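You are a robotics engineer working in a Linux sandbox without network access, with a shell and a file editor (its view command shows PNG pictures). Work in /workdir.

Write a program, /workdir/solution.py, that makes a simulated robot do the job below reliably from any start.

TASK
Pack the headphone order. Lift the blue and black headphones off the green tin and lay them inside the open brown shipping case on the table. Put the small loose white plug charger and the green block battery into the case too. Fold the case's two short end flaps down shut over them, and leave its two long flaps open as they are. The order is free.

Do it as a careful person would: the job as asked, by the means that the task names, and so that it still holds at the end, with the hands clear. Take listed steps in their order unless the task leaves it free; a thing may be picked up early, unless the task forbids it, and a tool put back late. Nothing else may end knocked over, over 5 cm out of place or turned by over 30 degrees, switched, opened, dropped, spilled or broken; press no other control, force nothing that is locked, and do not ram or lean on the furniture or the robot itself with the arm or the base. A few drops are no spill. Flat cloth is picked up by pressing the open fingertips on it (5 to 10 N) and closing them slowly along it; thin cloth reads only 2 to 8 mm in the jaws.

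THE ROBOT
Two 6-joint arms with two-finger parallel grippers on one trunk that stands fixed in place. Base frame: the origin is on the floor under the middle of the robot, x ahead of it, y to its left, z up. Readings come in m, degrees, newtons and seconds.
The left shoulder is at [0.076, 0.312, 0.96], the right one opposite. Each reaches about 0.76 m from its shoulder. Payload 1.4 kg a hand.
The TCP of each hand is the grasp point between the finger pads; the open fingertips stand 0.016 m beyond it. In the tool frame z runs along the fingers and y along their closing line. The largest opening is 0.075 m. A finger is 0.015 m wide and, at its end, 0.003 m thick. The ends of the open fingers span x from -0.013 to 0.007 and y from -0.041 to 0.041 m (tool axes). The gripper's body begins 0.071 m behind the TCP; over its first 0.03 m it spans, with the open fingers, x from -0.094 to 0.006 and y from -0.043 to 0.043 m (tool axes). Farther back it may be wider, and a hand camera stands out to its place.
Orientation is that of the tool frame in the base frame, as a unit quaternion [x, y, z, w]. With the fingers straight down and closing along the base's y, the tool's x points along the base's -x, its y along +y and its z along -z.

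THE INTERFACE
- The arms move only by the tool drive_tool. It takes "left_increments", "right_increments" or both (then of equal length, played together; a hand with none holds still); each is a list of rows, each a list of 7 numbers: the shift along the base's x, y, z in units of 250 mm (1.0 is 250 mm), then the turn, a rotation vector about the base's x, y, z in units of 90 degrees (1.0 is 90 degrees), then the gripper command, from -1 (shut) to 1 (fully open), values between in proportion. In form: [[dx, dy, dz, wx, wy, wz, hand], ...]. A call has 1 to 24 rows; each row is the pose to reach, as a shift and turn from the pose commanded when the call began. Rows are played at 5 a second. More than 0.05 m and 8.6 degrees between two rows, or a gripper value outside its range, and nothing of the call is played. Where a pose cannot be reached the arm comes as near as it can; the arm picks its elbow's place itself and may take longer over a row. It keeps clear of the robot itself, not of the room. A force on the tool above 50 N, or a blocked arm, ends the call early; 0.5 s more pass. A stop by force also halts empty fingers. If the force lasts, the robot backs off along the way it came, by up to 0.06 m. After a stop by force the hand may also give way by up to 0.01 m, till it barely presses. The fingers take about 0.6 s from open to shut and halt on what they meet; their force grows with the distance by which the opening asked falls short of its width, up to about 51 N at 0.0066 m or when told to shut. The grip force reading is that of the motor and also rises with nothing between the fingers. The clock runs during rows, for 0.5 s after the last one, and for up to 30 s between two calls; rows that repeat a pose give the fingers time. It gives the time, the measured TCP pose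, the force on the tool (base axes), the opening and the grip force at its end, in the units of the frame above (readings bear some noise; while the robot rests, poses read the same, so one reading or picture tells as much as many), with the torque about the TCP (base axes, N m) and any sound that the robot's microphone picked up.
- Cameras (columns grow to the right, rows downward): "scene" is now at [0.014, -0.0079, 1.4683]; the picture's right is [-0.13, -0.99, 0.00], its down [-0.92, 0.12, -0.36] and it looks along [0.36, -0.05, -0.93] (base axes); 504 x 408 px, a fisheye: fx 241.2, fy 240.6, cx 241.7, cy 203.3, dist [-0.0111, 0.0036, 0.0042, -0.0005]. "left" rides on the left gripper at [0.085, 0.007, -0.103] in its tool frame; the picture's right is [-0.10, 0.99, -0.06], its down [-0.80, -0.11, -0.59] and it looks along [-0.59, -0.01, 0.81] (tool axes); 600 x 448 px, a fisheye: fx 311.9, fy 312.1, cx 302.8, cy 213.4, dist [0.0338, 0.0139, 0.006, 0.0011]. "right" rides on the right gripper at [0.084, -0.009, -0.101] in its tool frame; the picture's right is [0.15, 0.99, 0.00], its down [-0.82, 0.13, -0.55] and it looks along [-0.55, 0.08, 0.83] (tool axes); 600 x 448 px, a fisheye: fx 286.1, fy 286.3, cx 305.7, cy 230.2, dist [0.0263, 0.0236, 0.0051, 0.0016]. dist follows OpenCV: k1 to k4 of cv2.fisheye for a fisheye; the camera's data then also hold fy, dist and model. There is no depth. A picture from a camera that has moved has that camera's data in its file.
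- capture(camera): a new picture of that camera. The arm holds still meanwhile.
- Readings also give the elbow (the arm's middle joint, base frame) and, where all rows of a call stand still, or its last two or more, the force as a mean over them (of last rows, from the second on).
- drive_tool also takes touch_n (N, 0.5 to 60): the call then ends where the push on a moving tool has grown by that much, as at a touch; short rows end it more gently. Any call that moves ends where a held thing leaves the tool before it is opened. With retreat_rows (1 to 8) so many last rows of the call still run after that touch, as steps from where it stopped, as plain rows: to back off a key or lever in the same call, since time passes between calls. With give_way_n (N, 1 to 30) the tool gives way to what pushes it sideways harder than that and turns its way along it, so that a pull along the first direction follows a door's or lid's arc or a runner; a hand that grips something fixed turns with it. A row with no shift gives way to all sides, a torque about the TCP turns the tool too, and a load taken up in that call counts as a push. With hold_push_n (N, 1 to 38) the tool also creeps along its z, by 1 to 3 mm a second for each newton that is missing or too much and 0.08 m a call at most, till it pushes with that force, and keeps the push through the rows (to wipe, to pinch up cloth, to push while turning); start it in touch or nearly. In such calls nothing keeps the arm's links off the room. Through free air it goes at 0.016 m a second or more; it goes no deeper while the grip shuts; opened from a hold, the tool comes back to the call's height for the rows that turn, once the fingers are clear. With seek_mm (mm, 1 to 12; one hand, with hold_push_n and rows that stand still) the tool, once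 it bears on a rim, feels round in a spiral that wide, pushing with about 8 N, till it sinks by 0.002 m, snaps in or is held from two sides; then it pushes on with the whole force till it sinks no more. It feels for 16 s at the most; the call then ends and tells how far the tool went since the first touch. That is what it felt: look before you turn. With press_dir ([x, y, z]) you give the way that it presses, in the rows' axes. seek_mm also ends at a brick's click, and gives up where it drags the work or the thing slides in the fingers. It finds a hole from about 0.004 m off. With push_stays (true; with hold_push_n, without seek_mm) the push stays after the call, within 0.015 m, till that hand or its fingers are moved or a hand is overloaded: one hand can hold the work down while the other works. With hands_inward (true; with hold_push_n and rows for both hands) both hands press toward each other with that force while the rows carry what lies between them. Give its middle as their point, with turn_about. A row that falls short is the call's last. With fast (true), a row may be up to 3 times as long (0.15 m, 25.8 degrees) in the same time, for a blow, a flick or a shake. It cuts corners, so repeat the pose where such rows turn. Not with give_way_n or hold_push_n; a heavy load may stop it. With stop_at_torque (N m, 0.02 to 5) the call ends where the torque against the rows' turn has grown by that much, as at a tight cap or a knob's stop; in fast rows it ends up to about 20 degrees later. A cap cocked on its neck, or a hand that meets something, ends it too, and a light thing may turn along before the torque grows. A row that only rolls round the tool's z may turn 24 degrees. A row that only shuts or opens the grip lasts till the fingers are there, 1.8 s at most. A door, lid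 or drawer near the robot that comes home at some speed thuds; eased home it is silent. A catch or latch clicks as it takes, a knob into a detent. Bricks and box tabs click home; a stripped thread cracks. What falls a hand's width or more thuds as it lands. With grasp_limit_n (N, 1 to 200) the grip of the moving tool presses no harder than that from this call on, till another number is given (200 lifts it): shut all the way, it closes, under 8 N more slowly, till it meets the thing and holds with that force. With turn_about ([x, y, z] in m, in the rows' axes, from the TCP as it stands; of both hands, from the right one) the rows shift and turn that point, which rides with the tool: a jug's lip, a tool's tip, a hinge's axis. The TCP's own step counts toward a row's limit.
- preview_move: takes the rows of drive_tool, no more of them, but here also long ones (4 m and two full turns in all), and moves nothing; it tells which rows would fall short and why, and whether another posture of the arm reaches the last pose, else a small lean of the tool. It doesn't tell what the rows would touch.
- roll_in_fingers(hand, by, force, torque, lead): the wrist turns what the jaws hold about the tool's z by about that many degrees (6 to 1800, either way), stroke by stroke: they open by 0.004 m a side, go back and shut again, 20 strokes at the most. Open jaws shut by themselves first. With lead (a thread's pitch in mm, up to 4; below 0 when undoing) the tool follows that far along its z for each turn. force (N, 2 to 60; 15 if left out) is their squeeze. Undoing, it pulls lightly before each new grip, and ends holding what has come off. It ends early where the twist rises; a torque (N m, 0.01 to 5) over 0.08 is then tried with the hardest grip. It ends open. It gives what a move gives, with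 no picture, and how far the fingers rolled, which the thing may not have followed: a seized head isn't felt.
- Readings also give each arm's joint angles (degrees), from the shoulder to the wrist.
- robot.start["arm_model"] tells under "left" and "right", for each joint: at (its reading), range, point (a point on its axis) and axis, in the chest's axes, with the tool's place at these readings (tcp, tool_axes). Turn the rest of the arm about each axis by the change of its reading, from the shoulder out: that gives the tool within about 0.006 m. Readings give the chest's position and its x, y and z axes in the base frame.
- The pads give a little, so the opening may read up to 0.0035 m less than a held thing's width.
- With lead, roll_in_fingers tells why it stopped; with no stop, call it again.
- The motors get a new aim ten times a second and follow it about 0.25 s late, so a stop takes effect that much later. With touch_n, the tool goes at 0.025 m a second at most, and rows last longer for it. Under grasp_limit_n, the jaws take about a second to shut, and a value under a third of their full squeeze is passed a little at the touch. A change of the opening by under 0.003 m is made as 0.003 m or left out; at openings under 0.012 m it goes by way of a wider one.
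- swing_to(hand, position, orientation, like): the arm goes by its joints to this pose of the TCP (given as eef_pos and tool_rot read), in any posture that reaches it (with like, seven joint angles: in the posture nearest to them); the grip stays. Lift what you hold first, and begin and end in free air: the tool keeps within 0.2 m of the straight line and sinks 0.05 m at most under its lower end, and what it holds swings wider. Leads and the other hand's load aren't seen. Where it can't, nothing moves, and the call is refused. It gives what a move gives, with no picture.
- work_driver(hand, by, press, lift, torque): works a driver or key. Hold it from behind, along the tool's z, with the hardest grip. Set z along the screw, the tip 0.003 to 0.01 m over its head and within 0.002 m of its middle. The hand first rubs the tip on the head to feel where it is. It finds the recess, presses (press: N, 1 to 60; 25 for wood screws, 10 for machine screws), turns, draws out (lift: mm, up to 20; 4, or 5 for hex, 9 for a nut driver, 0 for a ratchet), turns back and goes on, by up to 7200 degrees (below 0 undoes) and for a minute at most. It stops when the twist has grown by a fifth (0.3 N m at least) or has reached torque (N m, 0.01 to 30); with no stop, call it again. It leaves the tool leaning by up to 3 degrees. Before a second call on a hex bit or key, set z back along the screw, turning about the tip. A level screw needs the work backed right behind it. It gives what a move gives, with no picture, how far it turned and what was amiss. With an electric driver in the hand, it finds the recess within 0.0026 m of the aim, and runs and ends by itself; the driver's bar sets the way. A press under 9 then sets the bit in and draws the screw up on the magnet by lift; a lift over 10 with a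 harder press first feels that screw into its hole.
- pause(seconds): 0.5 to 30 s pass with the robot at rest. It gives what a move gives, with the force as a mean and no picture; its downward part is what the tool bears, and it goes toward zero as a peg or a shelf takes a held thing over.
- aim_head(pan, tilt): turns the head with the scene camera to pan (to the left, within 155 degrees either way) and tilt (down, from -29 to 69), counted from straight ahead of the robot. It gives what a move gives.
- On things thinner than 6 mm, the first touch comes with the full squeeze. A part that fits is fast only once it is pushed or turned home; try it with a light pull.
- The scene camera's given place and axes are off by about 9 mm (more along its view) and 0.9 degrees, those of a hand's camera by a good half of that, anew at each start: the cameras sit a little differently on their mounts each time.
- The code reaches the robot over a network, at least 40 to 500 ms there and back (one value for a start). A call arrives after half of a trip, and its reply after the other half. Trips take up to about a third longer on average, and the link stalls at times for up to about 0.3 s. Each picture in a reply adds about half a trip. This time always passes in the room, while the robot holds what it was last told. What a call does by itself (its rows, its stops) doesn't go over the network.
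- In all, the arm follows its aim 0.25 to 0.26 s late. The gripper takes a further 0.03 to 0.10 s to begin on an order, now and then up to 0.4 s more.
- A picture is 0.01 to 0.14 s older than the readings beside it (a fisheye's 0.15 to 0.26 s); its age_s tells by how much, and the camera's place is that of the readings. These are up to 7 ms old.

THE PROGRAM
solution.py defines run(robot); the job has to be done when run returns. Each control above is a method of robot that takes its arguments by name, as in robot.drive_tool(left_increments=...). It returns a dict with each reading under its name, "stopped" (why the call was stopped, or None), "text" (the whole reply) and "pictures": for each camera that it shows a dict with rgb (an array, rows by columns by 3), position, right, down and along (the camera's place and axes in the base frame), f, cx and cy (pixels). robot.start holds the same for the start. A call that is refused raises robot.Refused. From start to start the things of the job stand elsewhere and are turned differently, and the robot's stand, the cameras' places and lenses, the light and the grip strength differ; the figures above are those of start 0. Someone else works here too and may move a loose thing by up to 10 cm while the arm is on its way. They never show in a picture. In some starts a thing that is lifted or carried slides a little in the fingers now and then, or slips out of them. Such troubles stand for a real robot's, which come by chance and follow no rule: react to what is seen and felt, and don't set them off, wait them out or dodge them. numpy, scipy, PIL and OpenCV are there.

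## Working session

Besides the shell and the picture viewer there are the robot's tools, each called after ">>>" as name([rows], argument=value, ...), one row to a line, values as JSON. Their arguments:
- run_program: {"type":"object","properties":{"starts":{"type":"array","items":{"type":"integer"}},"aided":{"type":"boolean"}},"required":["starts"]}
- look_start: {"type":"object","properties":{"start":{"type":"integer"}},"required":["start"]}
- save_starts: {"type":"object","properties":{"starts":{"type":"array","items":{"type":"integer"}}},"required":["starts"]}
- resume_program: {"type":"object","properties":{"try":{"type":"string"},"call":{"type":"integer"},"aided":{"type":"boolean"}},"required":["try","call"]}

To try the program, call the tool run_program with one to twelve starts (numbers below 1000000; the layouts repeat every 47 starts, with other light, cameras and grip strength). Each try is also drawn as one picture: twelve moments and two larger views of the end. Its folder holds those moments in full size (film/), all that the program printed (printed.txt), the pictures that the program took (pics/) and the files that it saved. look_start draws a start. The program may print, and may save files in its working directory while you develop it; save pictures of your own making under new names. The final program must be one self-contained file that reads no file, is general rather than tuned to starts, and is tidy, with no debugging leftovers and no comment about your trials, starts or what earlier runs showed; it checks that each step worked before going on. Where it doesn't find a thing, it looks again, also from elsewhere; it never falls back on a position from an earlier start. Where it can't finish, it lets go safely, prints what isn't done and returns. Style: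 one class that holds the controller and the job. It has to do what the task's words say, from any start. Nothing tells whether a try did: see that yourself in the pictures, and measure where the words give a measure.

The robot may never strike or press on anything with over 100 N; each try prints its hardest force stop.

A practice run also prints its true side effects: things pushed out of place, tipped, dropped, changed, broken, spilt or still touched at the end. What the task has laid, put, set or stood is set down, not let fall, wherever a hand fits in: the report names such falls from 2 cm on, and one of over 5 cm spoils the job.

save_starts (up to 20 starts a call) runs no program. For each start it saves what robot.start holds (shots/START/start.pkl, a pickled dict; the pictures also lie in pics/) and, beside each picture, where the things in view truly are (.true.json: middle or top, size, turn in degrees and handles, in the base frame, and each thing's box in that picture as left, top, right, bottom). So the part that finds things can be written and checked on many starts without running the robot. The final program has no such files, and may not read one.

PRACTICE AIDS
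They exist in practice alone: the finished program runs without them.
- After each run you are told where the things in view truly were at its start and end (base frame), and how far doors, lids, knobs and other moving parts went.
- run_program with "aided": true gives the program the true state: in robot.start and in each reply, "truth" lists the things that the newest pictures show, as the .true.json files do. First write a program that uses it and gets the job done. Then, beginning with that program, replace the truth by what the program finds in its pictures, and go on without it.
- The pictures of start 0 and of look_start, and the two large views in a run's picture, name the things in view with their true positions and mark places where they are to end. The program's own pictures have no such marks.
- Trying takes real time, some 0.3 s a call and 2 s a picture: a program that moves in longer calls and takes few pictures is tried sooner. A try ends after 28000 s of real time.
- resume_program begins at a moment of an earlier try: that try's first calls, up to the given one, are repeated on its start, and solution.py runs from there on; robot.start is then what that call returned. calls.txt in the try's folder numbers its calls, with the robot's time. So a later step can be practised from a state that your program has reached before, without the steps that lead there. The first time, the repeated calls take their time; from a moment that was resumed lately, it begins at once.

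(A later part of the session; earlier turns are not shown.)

>>> run_program(starts=[35,36,37,38,42,43], aided=true)

```text
start 35: the program ran to its end; ended at 359 s after 174 calls; force stops 0; side effects: none; picture: runs/020_start35/film.png
truly, at the start (base frame, m): headphones middle [0.545, 0.363, 0.822], turned -86.0 degrees; case top [0.567, 0.033, 0.743], turned -111.0 degrees; plug charger middle [0.454, -0.296, 0.749], turned -71.0 degrees; empty shipping case middle [0.567, 0.033, 0.79], turned -111.0 degrees; block battery middle [0.499, -0.21, 0.761], turned -160.0 degrees; empty shipping case right flap middle [0.502, -0.143, 0.879], turned to 51.0 degrees (shut -90.0, open 60.0); empty shipping case left flap middle [0.634, 0.21, 0.877], turned to 54.0 degrees (shut -90.0, open 60.0); biscuit tin lid middle [0.545, 0.363, 0.782], turned -86.0 degrees; biscuit tin middle [0.545, 0.363, 0.762], turned -86.0 degrees; music player play button middle [0.618, 0.613, 0.752], slid to -0.0 (shut 0.0, open 0.001); pine board middle [0.415, 0.827, 0.747], turned -89.0 degrees; music player middle [0.618, 0.625, 0.744], turned 1.0 degrees; empty shipping case front flap middle [0.422, 0.087, 0.887], turned to 45.1 degrees (shut -90.0, open 60.0); audio lead middle [0.636, 0.75, 0.743]; empty shipping case back flap middle [0.712, -0.022, 0.887], turned to 45.1 degrees (shut -90.0, open 60.0); black speaker middle [0.742, 0.442, 0.762], turned -74.0 degrees
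truly, at the end (base frame, m): headphones middle [0.591, 0.049, 0.777], turned -16.0 degrees; case top [0.567, 0.031, 0.743], turned -111.0 degrees; plug charger middle [0.581, -0.044, 0.754], turned 134.0 degrees; empty shipping case middle [0.567, 0.031, 0.79], turned -111.0 degrees; block battery middle [0.603, 0.043, 0.766], turned -150.0 degrees; empty shipping case right flap middle [0.536, -0.049, 0.843], turned to -90.0 degrees (shut -90.0, open 60.0); empty shipping case left flap middle [0.597, 0.112, 0.843], turned to -90.0 degrees (shut -90.0, open 60.0)
truly, parts that move: empty shipping case right flap turns from -90 (shut) to 60 (open) degrees: 51 at the start, -90 to 51.3 on the way, -90 at the end; empty shipping case left flap turns from -90 (shut) to 60 (open) degrees: 54 at the start, -90 to 54.1 on the way, -90 at the end; music player play button slides from 0 (shut) to 1 (open) mm: -0 at the start, -0 to -0 on the way, -0 at the end; empty shipping case front flap turns from -90 (shut) to 60 (open) degrees: 45.1 at the start, 45.1 to 45.8 on the way, 45.8 at the end; empty shipping case back flap turns from -90 (shut) to 60 (open) degrees: 45.1 at the start, 45.1 to 45.8 on the way, 45.8 at the end; music player minus button slides from 0 (shut) to 1 (open) mm: -0 at the start, -0 to -0 on the way, -0 at the end; music player plus button slides from 0 (shut) to 1 (open) mm: -0 at the start, -0 to -0 on the way, -0 at the end; spray bottle trigger turns from 0 (shut) to 20 (open) degrees: -0 at the start, -0 to -0 on the way, -0 at the end
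The order is packed and the end flaps are shut.

start 36: the program ran to its end; ended at 508 s after 219 calls; force stops 0; side effects: none; picture: runs/020_start36/film.png
truly, at the start (base frame, m): headphones middle [0.553, 0.401, 0.906], turned -78.0 degrees; case top [0.519, 0.03, 0.813], turned -62.0 degrees; plug charger middle [0.469, -0.253, 0.82], turned -110.0 degrees; empty shipping case middle [0.519, 0.03, 0.868], turned -62.0 degrees; block battery middle [0.391, -0.274, 0.832], turned -164.0 degrees; empty shipping case right flap middle [0.608, -0.136, 0.992], turned to 19.5 degrees (shut -90.0, open 60.0); empty shipping case left flap middle [0.43, 0.196, 0.993], turned to 18.7 degrees (shut -90.0, open 60.0); biscuit tin lid middle [0.552, 0.401, 0.859], turned -78.0 degrees; empty shipping case front flap middle [0.36, -0.055, 0.981], turned to 45.1 degrees (shut -90.0, open 60.0); biscuit tin middle [0.552, 0.401, 0.835], turned -78.0 degrees; music player middle [0.59, 0.694, 0.814], turned 5.0 degrees; pine board middle [0.352, 0.896, 0.817], turned -85.0 degrees; black speaker middle [0.741, 0.505, 0.834], turned -70.0 degrees; audio lead middle [0.62, 0.841, 0.813]
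truly, at the end (base frame, m): headphones middle [0.556, 0.007, 0.853], turned -93.0 degrees; case top [0.519, 0.031, 0.813], turned -62.0 degrees; plug charger middle [0.545, -0.007, 0.826], turned 147.0 degrees; empty shipping case middle [0.519, 0.031, 0.868], turned -62.0 degrees; block battery middle [0.476, 0.009, 0.839], turned -72.0 degrees; empty shipping case right flap middle [0.566, -0.057, 0.929], turned to -90.0 degrees (shut -90.0, open 60.0); empty shipping case left flap middle [0.472, 0.118, 0.929], turned to -90.0 degrees (shut -90.0, open 60.0)
truly, parts that move: empty shipping case right flap turns from -90 (shut) to 60 (open) degrees: 19.5 at the start, -90 to 19.5 on the way, -90 at the end; empty shipping case left flap turns from -90 (shut) to 60 (open) degrees: 18.7 at the start, -90 to 18.8 on the way, -90 at the end; empty shipping case front flap turns from -90 (shut) to 60 (open) degrees: 45.1 at the start, 45.1 to 45.6 on the way, 45.6 at the end; empty shipping case back flap turns from -90 (shut) to 60 (open) degrees: 45.1 at the start, 45.1 to 45.6 on the way, 45.6 at the end; music player minus button slides from 0 (shut) to 1 (open) mm: -0 at the start, -0 to -0 on the way, -0 at the end; music player plus button slides from 0 (shut) to 1 (open) mm: -0 at the start, -0 to -0 on the way, -0 at the end; music player play button slides from 0 (shut) to 1 (open) mm: -0 at the start, -0 to -0 on the way, -0 at the end
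Setback: the charger is not in the fingers.
The order is packed and the end flaps are shut.

start 37: the program ran to its end; ended at 588 s after 272 calls; force stops 0; side effects: none; picture: runs/020_start37/film.png
truly, at the start (base frame, m): headphones middle [0.751, 0.317, 0.904], turned -97.0 degrees; case top [0.625, 0.026, 0.81], turned -150.0 degrees; plug charger middle [0.624, -0.337, 0.816], turned -35.0 degrees; empty shipping case middle [0.625, 0.026, 0.865], turned -150.0 degrees; block battery middle [0.538, -0.271, 0.828], turned 162.0 degrees; empty shipping case right flap middle [0.436, -0.084, 0.974], turned to 47.2 degrees (shut -90.0, open 60.0); empty shipping case left flap middle [0.801, 0.129, 0.986], turned to 31.0 degrees (shut -90.0, open 60.0); empty shipping case front flap middle [0.532, 0.184, 0.981], turned to 45.1 degrees (shut -90.0, open 60.0); biscuit tin lid middle [0.75, 0.316, 0.856], turned -96.0 degrees; biscuit tin middle [0.75, 0.316, 0.832], turned -96.0 degrees; empty shipping case back flap middle [0.718, -0.132, 0.981], turned to 45.5 degrees (shut -90.0, open 60.0)
truly, at the end (base frame, m): headphones middle [0.666, 0.007, 0.851], turned -73.0 degrees; case top [0.606, 0.018, 0.81], turned -151.0 degrees; plug charger middle [0.608, -0.006, 0.822], turned -35.0 degrees; empty shipping case middle [0.606, 0.018, 0.865], turned -151.0 degrees; block battery middle [0.528, 0.015, 0.835], turned -158.0 degrees; empty shipping case right flap middle [0.518, -0.031, 0.928], turned to -90.0 degrees (shut -90.0, open 60.0); empty shipping case left flap middle [0.694, 0.068, 0.928], turned to -90.0 degrees (shut -90.0, open 60.0)
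truly, parts that move: empty shipping case right flap turns from -90 (shut) to 60 (open) degrees: 47.2 at the start, -90 to 54.6 on the way, -90 at the end; empty shipping case left flap turns from -90 (shut) to 60 (open) degrees: 31 at the start, -90 to 31.4 on the way, -90 at the end; empty shipping case front flap turns from -90 (shut) to 60 (open) degrees: 45.1 at the start, 45.1 to 46.3 on the way, 46.3 at the end; empty shipping case back flap turns from -90 (shut) to 60 (open) degrees: 45.5 at the start, 45.5 to 46.9 on the way, 46.9 at the end; music player minus button slides from 0 (shut) to 1 (open) mm: -0 at the start, -0 to -0 on the way, -0 at the end; music player plus button slides from 0 (shut) to 1 (open) mm: -0 at the start, -0 to -0 on the way, -0 at the end; music player play button slides from 0 (shut) to 1 (open) mm: -0 at the start, -0 to -0 on the way, -0 at the end
Setback: the right arm fell short.
Setback: the case has been moved.
The order is packed and the end flaps are shut.

start 38: the program ran to its end; ended at 343 s after 176 calls; force stops 0; side effects: none; picture: runs/020_start38/film.png
truly, at the start (base frame, m): headphones middle [0.607, 0.259, 0.815], turned -96.0 degrees; case top [0.518, -0.009, 0.735], turned 102.0 degrees; plug charger middle [0.476, -0.284, 0.742], turned -86.0 degrees; empty shipping case middle [0.518, -0.009, 0.782], turned 102.0 degrees; block battery middle [0.407, -0.299, 0.753], turned -100.0 degrees; empty shipping case right flap middle [0.483, 0.152, 0.889], turned to 22.7 degrees (shut -90.0, open 60.0); empty shipping case left flap middle [0.557, -0.188, 0.877], turned to 43.2 degrees (shut -90.0, open 60.0); biscuit tin lid middle [0.606, 0.26, 0.775], turned -96.0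 degrees; biscuit tin middle [0.606, 0.26, 0.754], turned -96.0 degrees; empty shipping case back flap middle [0.366, -0.042, 0.88], turned to 45.0 degrees (shut -90.0, open 60.0); empty shipping case front flap middle [0.67, 0.024, 0.88], turned to 45.1 degrees (shut -90.0, open 60.0); music player middle [0.676, 0.552, 0.737], turned -2.0 degrees; black speaker middle [0.791, 0.363, 0.755], turned -77.0 degrees; audio lead jack plug middle [0.678, 0.603, 0.737], turned 178.0 degrees
truly, at the end (base frame, m): headphones middle [0.536, -0.043, 0.77], turned -124.0 degrees; case top [0.522, -0.009, 0.735], turned 100.0 degrees; plug charger middle [0.47, 0.066, 0.747], turned -92.0 degrees; empty shipping case middle [0.522, -0.009, 0.782], turned 100.0 degrees; block battery middle [0.509, -0.031, 0.759], turned -161.0 degrees; empty shipping case right flap middle [0.507, 0.075, 0.836], turned to -90.0 degrees (shut -90.0, open 60.0); empty shipping case left flap middle [0.537, -0.094, 0.836], turned to -90.0 degrees (shut -90.0, open 60.0)
truly, parts that move: empty shipping case right flap turns from -90 (shut) to 60 (open) degrees: 22.7 at the start, -90 to 22.7 on the way, -90 at the end; empty shipping case left flap turns from -90 (shut) to 60 (open) degrees: 43.2 at the start, -90 to 43.2 on the way, -90 at the end; empty shipping case back flap turns from -90 (shut) to 60 (open) degrees: 45 at the start, 45 to 45.6 on the way, 45.6 at the end; empty shipping case front flap turns from -90 (shut) to 60 (open) degrees: 45.1 at the start, 45.1 to 45.7 on the way, 45.7 at the end; sound meter power button slides from 0 (shut) to 1 (open) mm: -0 at the start, -0 to -0 on the way, -0 at the end; sound meter hold button slides from 0 (shut) to 1 (open) mm: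 -0 at the start, -0 to -0 on the way, -0 at the end; music player minus button slides from 0 (shut) to 1 (open) mm: -0 at the start, -0 to -0 on the way, -0 at the end; music player plus button slides from 0 (shut) to 1 (open) mm: -0 at the start, -0 to -0 on the way, -0 at the end
The order is packed and the end flaps are shut.

start 42: the program ran to its end; ended at 467 s after 230 calls; force stops 0; side effects: none; picture: runs/020_start42/film.png
truly, at the start (base frame, m): headphones middle [0.58, 0.327, 0.88], turned -83.0 degrees; case top [0.569, -0.056, 0.797], turned 9.0 degrees; plug charger middle [0.574, -0.303, 0.804], turned 143.0 degrees; empty shipping case middle [0.569, -0.056, 0.846], turned 9.0 degrees; block battery middle [0.38, -0.269, 0.817], turned -169.0 degrees; empty shipping case right flap middle [0.746, -0.027, 0.954], turned to 30.0 degrees (shut -90.0, open 60.0); empty shipping case left flap middle [0.382, -0.087, 0.946], turned to 42.7 degrees (shut -90.0, open 60.0); biscuit tin lid middle [0.579, 0.327, 0.839], turned -83.0 degrees; biscuit tin middle [0.579, 0.327, 0.817], turned -83.0 degrees; empty shipping case front flap middle [0.595, -0.215, 0.948], turned to 45.1 degrees (shut -90.0, open 60.0); music player middle [0.656, 0.644, 0.799], turned -1.0 degrees; pine board middle [0.448, 0.864, 0.802], turned -91.0 degrees; black speaker middle [0.782, 0.445, 0.818], turned -76.0 degrees; empty shipping case back flap middle [0.543, 0.103, 0.948], turned to 45.0 degrees (shut -90.0, open 60.0)
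truly, at the end (base frame, m): headphones middle [0.627, -0.052, 0.833], turned -125.0 degrees; case top [0.568, -0.042, 0.797], turned 11.0 degrees; plug charger middle [0.642, -0.054, 0.81], turned -151.0 degrees; empty shipping case middle [0.568, -0.042, 0.846], turned 11.0 degrees; block battery middle [0.492, 0.004, 0.822], turned -154.0 degrees; empty shipping case right flap middle [0.656, -0.025, 0.902], turned to -90.0 degrees (shut -90.0, open 60.0); empty shipping case left flap middle [0.481, -0.06, 0.902], turned to -90.0 degrees (shut -90.0, open 60.0)
truly, parts that move: empty shipping case right flap turns from -90 (shut) to 60 (open) degrees: 30 at the start, -90 to 30.1 on the way, -90 at the end; empty shipping case left flap turns from -90 (shut) to 60 (open) degrees: 42.7 at the start, -90 to 43.2 on the way, -90 at the end; empty shipping case front flap turns from -90 (shut) to 60 (open) degrees: 45.1 at the start, 45.1 to 45.8 on the way, 45.8 at the end; empty shipping case back flap turns from -90 (shut) to 60 (open) degrees: 45 at the start, 45 to 45.7 on the way, 45.7 at the end; sound meter hold button slides from 0 (shut) to 1 (open) mm: -0 at the start, -0 to -0 on the way, -0 at the end; sound meter power button slides from 0 (shut) to 1 (open) mm: -0 at the start, -0 to -0 on the way, -0 at the end
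The order is packed and the end flaps are shut.

start 43: the program ran to its end; ended at 395 s after 182 calls; force stops 0; side effects: none; picture: runs/020_start43/film.png
truly, at the start (base frame, m): headphones middle [0.562, 0.278, 0.788], turned -106.0 degrees; case top [0.501, -0.034, 0.712], turned -3.0 degrees; empty shipping case middle [0.501, -0.034, 0.757], turned -3.0 degrees; block battery middle [0.386, -0.32, 0.729], turned 92.0 degrees; empty shipping case right flap middle [0.671, -0.043, 0.849], turned to 39.3 degrees (shut -90.0, open 60.0); empty shipping case left flap middle [0.341, -0.025, 0.855], turned to 27.4 degrees (shut -90.0, open 60.0); empty shipping case front flap middle [0.493, -0.18, 0.849], turned to 45.1 degrees (shut -90.0, open 60.0); empty shipping case back flap middle [0.51, 0.113, 0.849], turned to 45.1 degrees (shut -90.0, open 60.0); biscuit tin lid middle [0.561, 0.279, 0.75], turned -106.0 degrees; biscuit tin middle [0.561, 0.279, 0.73], turned -106.0 degrees
truly, at the end (base frame, m): headphones middle [0.502, -0.019, 0.745], turned -20.0 degrees; case top [0.501, -0.032, 0.712], turned -3.0 degrees; plug charger middle [0.488, -0.092, 0.724], turned -61.0 degrees; empty shipping case middle [0.501, -0.032, 0.757], turned -3.0 degrees; block battery middle [0.506, -0.043, 0.735], turned -35.0 degrees; empty shipping case right flap middle [0.582, -0.036, 0.807], turned to -90.0 degrees (shut -90.0, open 60.0); empty shipping case left flap middle [0.42, -0.028, 0.807], turned to -90.0 degrees (shut -90.0, open 60.0)
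truly, parts that move: empty shipping case right flap turns from -90 (shut) to 60 (open) degrees: 39.3 at the start, -90 to 39.4 on the way, -90 at the end; empty shipping case left flap turns from -90 (shut) to 60 (open) degrees: 27.4 at the start, -90 to 27.6 on the way, -90 at the end; empty shipping case front flap turns from -90 (shut) to 60 (open) degrees: 45.1 at the start, 45.1 to 45.6 on the way, 45.6 at the end; empty shipping case back flap turns from -90 (shut) to 60 (open) degrees: 45.1 at the start, 45.1 to 45.6 on the way, 45.6 at the end; sound meter power button slides from 0 (shut) to 1 (open) mm: -0 at the start, -0 to -0 on the way, -0 at the end; sound meter hold button slides from 0 (shut) to 1 (open) mm: -0 at the start, -0 to -0 on the way, -0 at the end; music player minus button slides from 0 (shut) to 1 (open) mm: -0 at the start, -0 to -0 on the way, -0 at the end; music player plus button slides from 0 (shut) to 1 (open) mm: -0 at the start, -0 to -0 on the way, -0 at the end
The order is packed and the end flaps are shut.
```

```bash
cd /workdir && ls src tools runs | head -150 && wc -l src/*.py && cat build.sh
```

```text
runs:
004_start0
005_start0
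006_start0
006_start1
006_start10
006_start11
006_start2
006_start3
006_start4
006_start5
006_start6
006_start7
006_start8
006_start9
007_start0
007_start33
008_start1
008_start7
009_start0
009_start3
009_start5
009_start7
010_start30
010_start39
010_start40
010_start41
010_start44
010_start46
011_start10
011_start11
011_start12
011_start13
011_start14
011_start15
011_start16
011_start2
011_start4
011_start6
011_start8
011_start9
012_start13
012_start15
012_start16
012_start17
012_start44
012_start9
013_start18
013_start19
013_start20
013_start21
013_start22
013_start23
014_start24
014_start25
014_start26
014_start27
014_start28
014_start29
015_start25
016_start25
017_start25
018_start25
018_start26
018_start31
018_start32
018_start33
018_start34
019_start32
020_start35
020_start36
020_start37
020_start38
020_start42
020_start43

src:
a_kin.py
b_geom.py
c_case.py
d_shapes.py
dev.py
e_plan.py
f_flap.py
g_table.py
h_find.py
k_control.py
l_job.py
probe1.py
probe2.py
probe3.py
probe4.py
probe_base.py

tools:
common.py
ed.py
kin0.py
lg.sh
lib.py
mkdata.py
sm.sh
t.py
t_ba.py
t_bat.py
t_batt.py
t_bend.py
t_c3.py
t_cal.py
t_cal2.py
t_cal3.py
t_chg.py
t_chg2.py
t_crops.py
t_cue.py
t_err.py
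t_find.py
t_fit.py
t_flap.py
t_hp.py
t_hp2.py
t_lag.py
t_last.py
t_lay.py
t_moved.py
t_plan.py
t_pose.py
t_rank.py
t_scan.py
t_scan2.py
t_search.py
t_show.py
t_strokes.py
t_tmp.py
t_tow.py
train.py
truecam.py
    95 src/a_kin.py
   194 src/b_geom.py
   393 src/c_case.py
    65 src/d_shapes.py
    84 src/dev.py
   121 src/e_plan.py
   147 src/f_flap.py
    39 src/g_table.py
   290 src/h_find.py
   314 src/k_control.py
   262 src/l_job.py
    37 src/probe1.py
    46 src/probe2.py
    20 src/probe3.py
    11 src/probe4.py
    45 src/probe_base.py
  2163 total
#!/bin/sh
cd /workdir
if [ "$1" = final ]; then cat src/[a-l]_*.py > solution.py; else cat src/[a-l]_*.py src/dev.py > solution.py; fi
python -c "import ast;ast.parse(open('solution.py').read())" && wc -l solution.py
```

```bash
cd /workdir && cat src/l_job.py
```

```text
    # ------------------------------------------------------------ sliding the case
    def surroundings(self, case):
        return self.obstacles(case) + self.tin + [table_box(case.table + 0.03)]

    def best_tow(self, case, goal, bend=None):
        plans = [Rec(cost=np.inf)]
        for hand in HANDS:
            for index in (0, 2):
                if case.flaps[index].angle > BENT - 0.4 and bend in (None, index):
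                    plan = plan_tow(self.base(hand), case, index, goal, self.surroundings(case), bend == index)
                    plans.append(Rec(**vars(plan), hand=hand, index=index))
        return min(plans, key=lambda plan: plan.cost)

    def tow(self, goal, bend=None):
        """Takes the case by a short flap and slides it to a goal; a flap given as bend is turned in on the way."""
        plan = self.best_tow(self.case, goal, bend)
        if plan.cost > 4:
            raise Setback("no hand can take the case by its flap")
        hand = plan.hand
        self.use(hand, TOW_OPENING)
        self.follow(hand, self.approach(hand, plan.way[0], 0.05), SLOW)
        self.set_grip(hand, 0.0, 25)
        try:
            self.follow(hand, plan.way, SLOW)
            self.settle(hand, plan.way[-1])
            self.move_case(with_flap(case_track(self.case, goal, 2)[1], plan.index, plan.angle))
        finally:
            self.set_grip(hand, TOW_OPENING)
            self.check_case(touched=True)

    def bring_within_reach(self, cost_at):
        """Slides the case to where a step costs clearly less, if there is such a place."""
        outside = [box for thing in self.things.values() if not within(self.case, thing.middle) for box in thing.boxes]
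        goals = tow_goals(self.case, self.home, self.table, outside + self.tin + TRUNK + keep_out(self.table))
        costs = [cost_at(case_track(self.case, goal, 2)[1]) + 6 * remoteness(goal - self.case.v[:4]) for goal in goals]
        present = cost_at(self.case)
        for k in np.argsort(costs)[:4]:
            if costs[k] < present - 0.5 and self.best_tow(self.case, goals[k]).cost < 3:
                return self.tow(goals[k])

    def return_case(self):
        for slack in (0.015, 0.02, 0.025):
            if remoteness(self.home - self.case.v[:4]) < slack:
                return
            self.tow(self.home)
        raise Setback("the case is not back in its place")

    # ------------------------------------------------------------ packing
    def transfer(self, hand, thing, grip, across, case, kept_free=(), hold=None):
        boxes, grounds = case_boxes(case) + self.obstacles(case, thing.name), self.tin + [table_box(case.table - 0.005)]
        kept_free = [box for other in kept_free for box in carried(other, self.case, case).boxes]
        plan = plan_transfer(self.base(hand), thing, grip, across, case, boxes, grounds, kept_free, hold)
        return Rec(**vars(plan), hand=hand)

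    def best_transfer(self, name, case, kept_free=()):
        thing = self.things[name]
        plans = [self.transfer(hand, thing, grip, grip.across + half_turn, case, kept_free)
                 for hand in HANDS if norm(thing.middle - TURRET[hand]) < 0.82
                 for grip in thing.grips for half_turn in (0, np.pi)]
        return min(plans, key=lambda plan: plan.cost, default=Rec(cost=np.inf))

    def room_for_headphones(self, name):
        """The headphones as they are to lie in the case, if they are to go in after this thing."""
        if name == "headphones" or "headphones" not in self.things or self.is_packed("headphones"):
            return []
        plan = self.best_transfer("headphones", self.case)
        return [plan.laid] if plan.cost < HOPELESS else []

    def is_packed(self, name):
        return name in self.things and within(self.case, self.things[name].middle)

    def plan_packing(self, name):
        kept_free = self.room_for_headphones(name)
        plan = self.best_transfer(name, self.case, kept_free)
        if plan.cost > 5:
            self.bring_within_reach(lambda case: self.best_transfer(name, case, kept_free).cost)
            plan = self.best_transfer(name, self.case, self.room_for_headphones(name))
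        if plan.cost > 12:
            raise Setback(f"the {name} cannot be got at")
        return plan

    def last_look(self, plan):
        """How far the place to grip lies from where it was found, across the sight of the hand just before it."""
        thing, view = plan.thing, classify(self.photograph(plan.hand), self.case)
        seen = fit_thing(thing.name, [view], self.case, thing.stance, thing.u, np.array([0.02, 0.02, 0.008, 0.35, 0.03]))
        shift, sight = min((grip.point - plan.grip.point for grip in seen.grips), key=norm), unit(plan.grip.point - view.p)
        shift -= (shift @ sight) * sight
        if seen.quality > 0.45 and norm(shift) < 0.018:
            return shift * [1, 1, 0.5]
        if shown(view, plan.grip.point, 0.02) < 0.3 or any(norm(thing.middle - p) < 0.01 for p in self.doubted):
            return np.zeros(3)
        self.doubted.append(thing.middle)
        raise Setback(f"the {thing.name} cannot be seen where expected")

    def take(self, plan):
        hand, name = plan.hand, plan.thing.name
        self.use(hand, plan.wide)
        p, R, _ = forward(self.base(hand), self.approach(hand, plan.take, 0.065))
        way = reach_toward(self.base(hand), p + self.last_look(plan), R)
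        self.follow(hand, way, SLOW)
        self.settle(hand, way[-1])
        if name in BLOCKS:
            self.touch_down(hand, way[-1])
        self.held, plan.take = plan, way[-1]
        del self.things[name]
        self.set_grip(hand, 0.0, GRIP_FORCE[name])
        self.check_hold()
        self.follow(hand, self.way_out(hand, plan.take), SLOW)

    def holds(self):
        return self.opening(self.held.hand) > 0.008

    def check_hold(self):
        if not self.holds():
            raise Setback(f"the {self.held.thing.name} is not in the fingers")

    def set_down(self, posture, thing):
        """Sets what is held down in a posture, where it then lies as this thing, and lets go."""
        hand = self.held.hand
        self.follow(hand, self.approach(hand, posture, 0.035), SLOW)
        self.settle(hand, posture)
        if thing.name in BLOCKS:
            self.touch_down(hand, posture)
        self.check_hold()
        self.set_grip(hand, max(self.opening(hand), self.held.grip.width) + RELEASE)
        self.things[thing.name], self.last_places[thing.name] = thing, thing.middle
        self.located.discard(thing.name)
        self.held, self.views = None, []
        self.back_off(hand)

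    def pack(self, name):
        if self.held:
            held = self.held
            plan = self.transfer(held.hand, held.thing, held.grip, held.across, self.case,
                                 self.room_for_headphones(name), held.hold)
            if plan.cost < 8:
                held.lay, held.laid = plan.lay, plan.laid
            else:
                self.put_back()
        if not self.held and name not in self.located:
            self.locate(name)
        if not self.held and not self.is_packed(name):
            self.take(self.plan_packing(name))
        if self.held:
            self.set_down(self.held.lay, self.held.laid)
            if not within(self.case, self.locate(name).middle):
                raise Setback(f"the {name} is not in the case")

    def put_back(self):
        if self.held:
            self.set_down(self.held.take, self.held.thing)

    # ------------------------------------------------------------ folding
    def best_stroke(self, case, index):
        boxes = self.surroundings(case) + case_boxes(case, index)
        plans = [Rec(**vars(plan_stroke(self.base(hand), case, index, boxes)), hand=hand) for hand in HANDS]
        return min(plans, key=lambda plan: plan.cost)

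    def is_last(self, index):
        """Whether no other flap is left to slide the case by."""
        return self.case.flaps[2 - index].angle < BENT

    def stroke(self, index):
        """Pushes a flap with the shut fingers, as far as they can follow it; tells whether the case slid instead."""
        plan = self.best_stroke(self.case, index)
        if plan.cost > 1.8 and not self.is_last(index):
            self.bring_within_reach(lambda case: self.best_stroke(case, index).cost)
            plan = self.best_stroke(self.case, index)
        if plan.cost > HOPELESS:
            raise Setback("a flap is out of reach")
        hand, done, slid = plan.hand, 0, False
        self.use(hand, 0.0)
        self.follow(hand, self.approach(hand, plan.way[0], 0.035), SLOW)
        try:
            while done < len(plan.way) - 1 and not slid:
                self.follow(hand, plan.way[done + 1:done + 4], SLOW if done + 4 < len(plan.way) else CREEP)
                done = min(done + 3, len(plan.way) - 1)
                self.case = with_flap(self.case, index, max(plan.angles[done], SHUT))
                slid = plan.angles[done] > BENT - 0.6 and self.case_has_moved()
            self.follow(hand, plan.way[done::-1][:3 + 2 * slid], SLOW)
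            self.case = with_flap(self.case, index, max(plan.angles[max(done - 3 * slid, 1)], SHUT))
        finally:
            self.check_case(touched=True)
        return slid

    def bend(self, index):
        """Grips a flap that is too stiff to be pushed over, and turns it in till a push bears down on it."""
        if self.best_tow(self.case, self.home, index).cost < 2:
            return self.tow(self.home, index)
        if not self.is_last(index):
            self.bring_within_reach(lambda case: self.best_tow(case, case.v[:4], index).cost)
        self.tow(self.case.v[:4], index)

    def fold(self, index):
        for strokes in range(7):
            if self.case.flaps[index].angle < SHUT + 0.03 + 0.015 * strokes:
                return
            if strokes and self.is_last(index) and self.case.flaps[index].angle > BENT - 0.4:
                self.attempt(self.return_case, tries=1)
            if self.stroke(index) and self.case.flaps[index].angle > BENT:
                self.bend(index)
        raise Setback("a flap does not shut")

    # ------------------------------------------------------------ the job
    def recover(self):
        """Gets the arms clear after a setback, and looks at the case anew."""
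        self.state = self.robot.pause(seconds=1.0)
        if self.held:
            self.set_grip(self.held.hand, 0.0, GRIP_FORCE[self.held.thing.name])
            if not self.holds():
                below = self.read_pose(self.held.hand)[0]
                self.last_places[self.held.thing.name], self.held = np.r_[below[:2], self.case.table + 0.02], None
        self.views, self.located = [], set()
        if self.home is not None:
            self.check_case()
        elif self.case:
            for hand in HANDS:
                self.park(hand)

    def attempt(self, step, *arguments, tries=5):
        """Whether a step worked within some tries."""
        for k in range(tries):
            try:
                if k:
                    self.recover()
                step(*arguments)
                return True
            except Setback as setback:
                print(f"Setback: {setback}.")
        return False

    def work(self):
        """Does the job; gives what is not done."""
        if not self.attempt(self.survey, tries=2):
            return ["finding the case", "packing", "folding the flaps"]
        for name in GRIP_FORCE:
            self.attempt(self.locate, name, tries=1)
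        undone = []
        for name in GRIP_FORCE:
            if not self.attempt(self.pack, name, tries=6):
                undone.append(f"packing the {name}")
                if not self.attempt(self.put_back, tries=2):
                    return undone + [f"setting the {name} down", "all that follows"]
        if undone:
            self.attempt(self.return_case, tries=2)
            return undone + ["folding the flaps"]
        near, far = sorted((0, 2), key=lambda index: norm(self.case.flaps[index].hinge))
        steps = {"folding the far flap": (self.fold, far), "sliding the case back": (self.return_case,),
                 "folding the near flap": (self.fold, near)}
        undone = [label for label, step in steps.items() if not self.attempt(*step, tries=3)]
        return undone + ["leaving the case in its place"] * bool(remoteness(self.home - self.case.v[:4]) > 0.05)

    def run(self):
        undone = self.work()
        if self.case and not all([self.attempt(self.park, hand, tries=2) for hand in HANDS]):
            undone.append("getting the hands clear")
        print("Not done: " + ", ".join(undone) + "." if undone else "The order is packed and the end flaps are shut.")


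def run(robot):
    Packer(robot).run()
```

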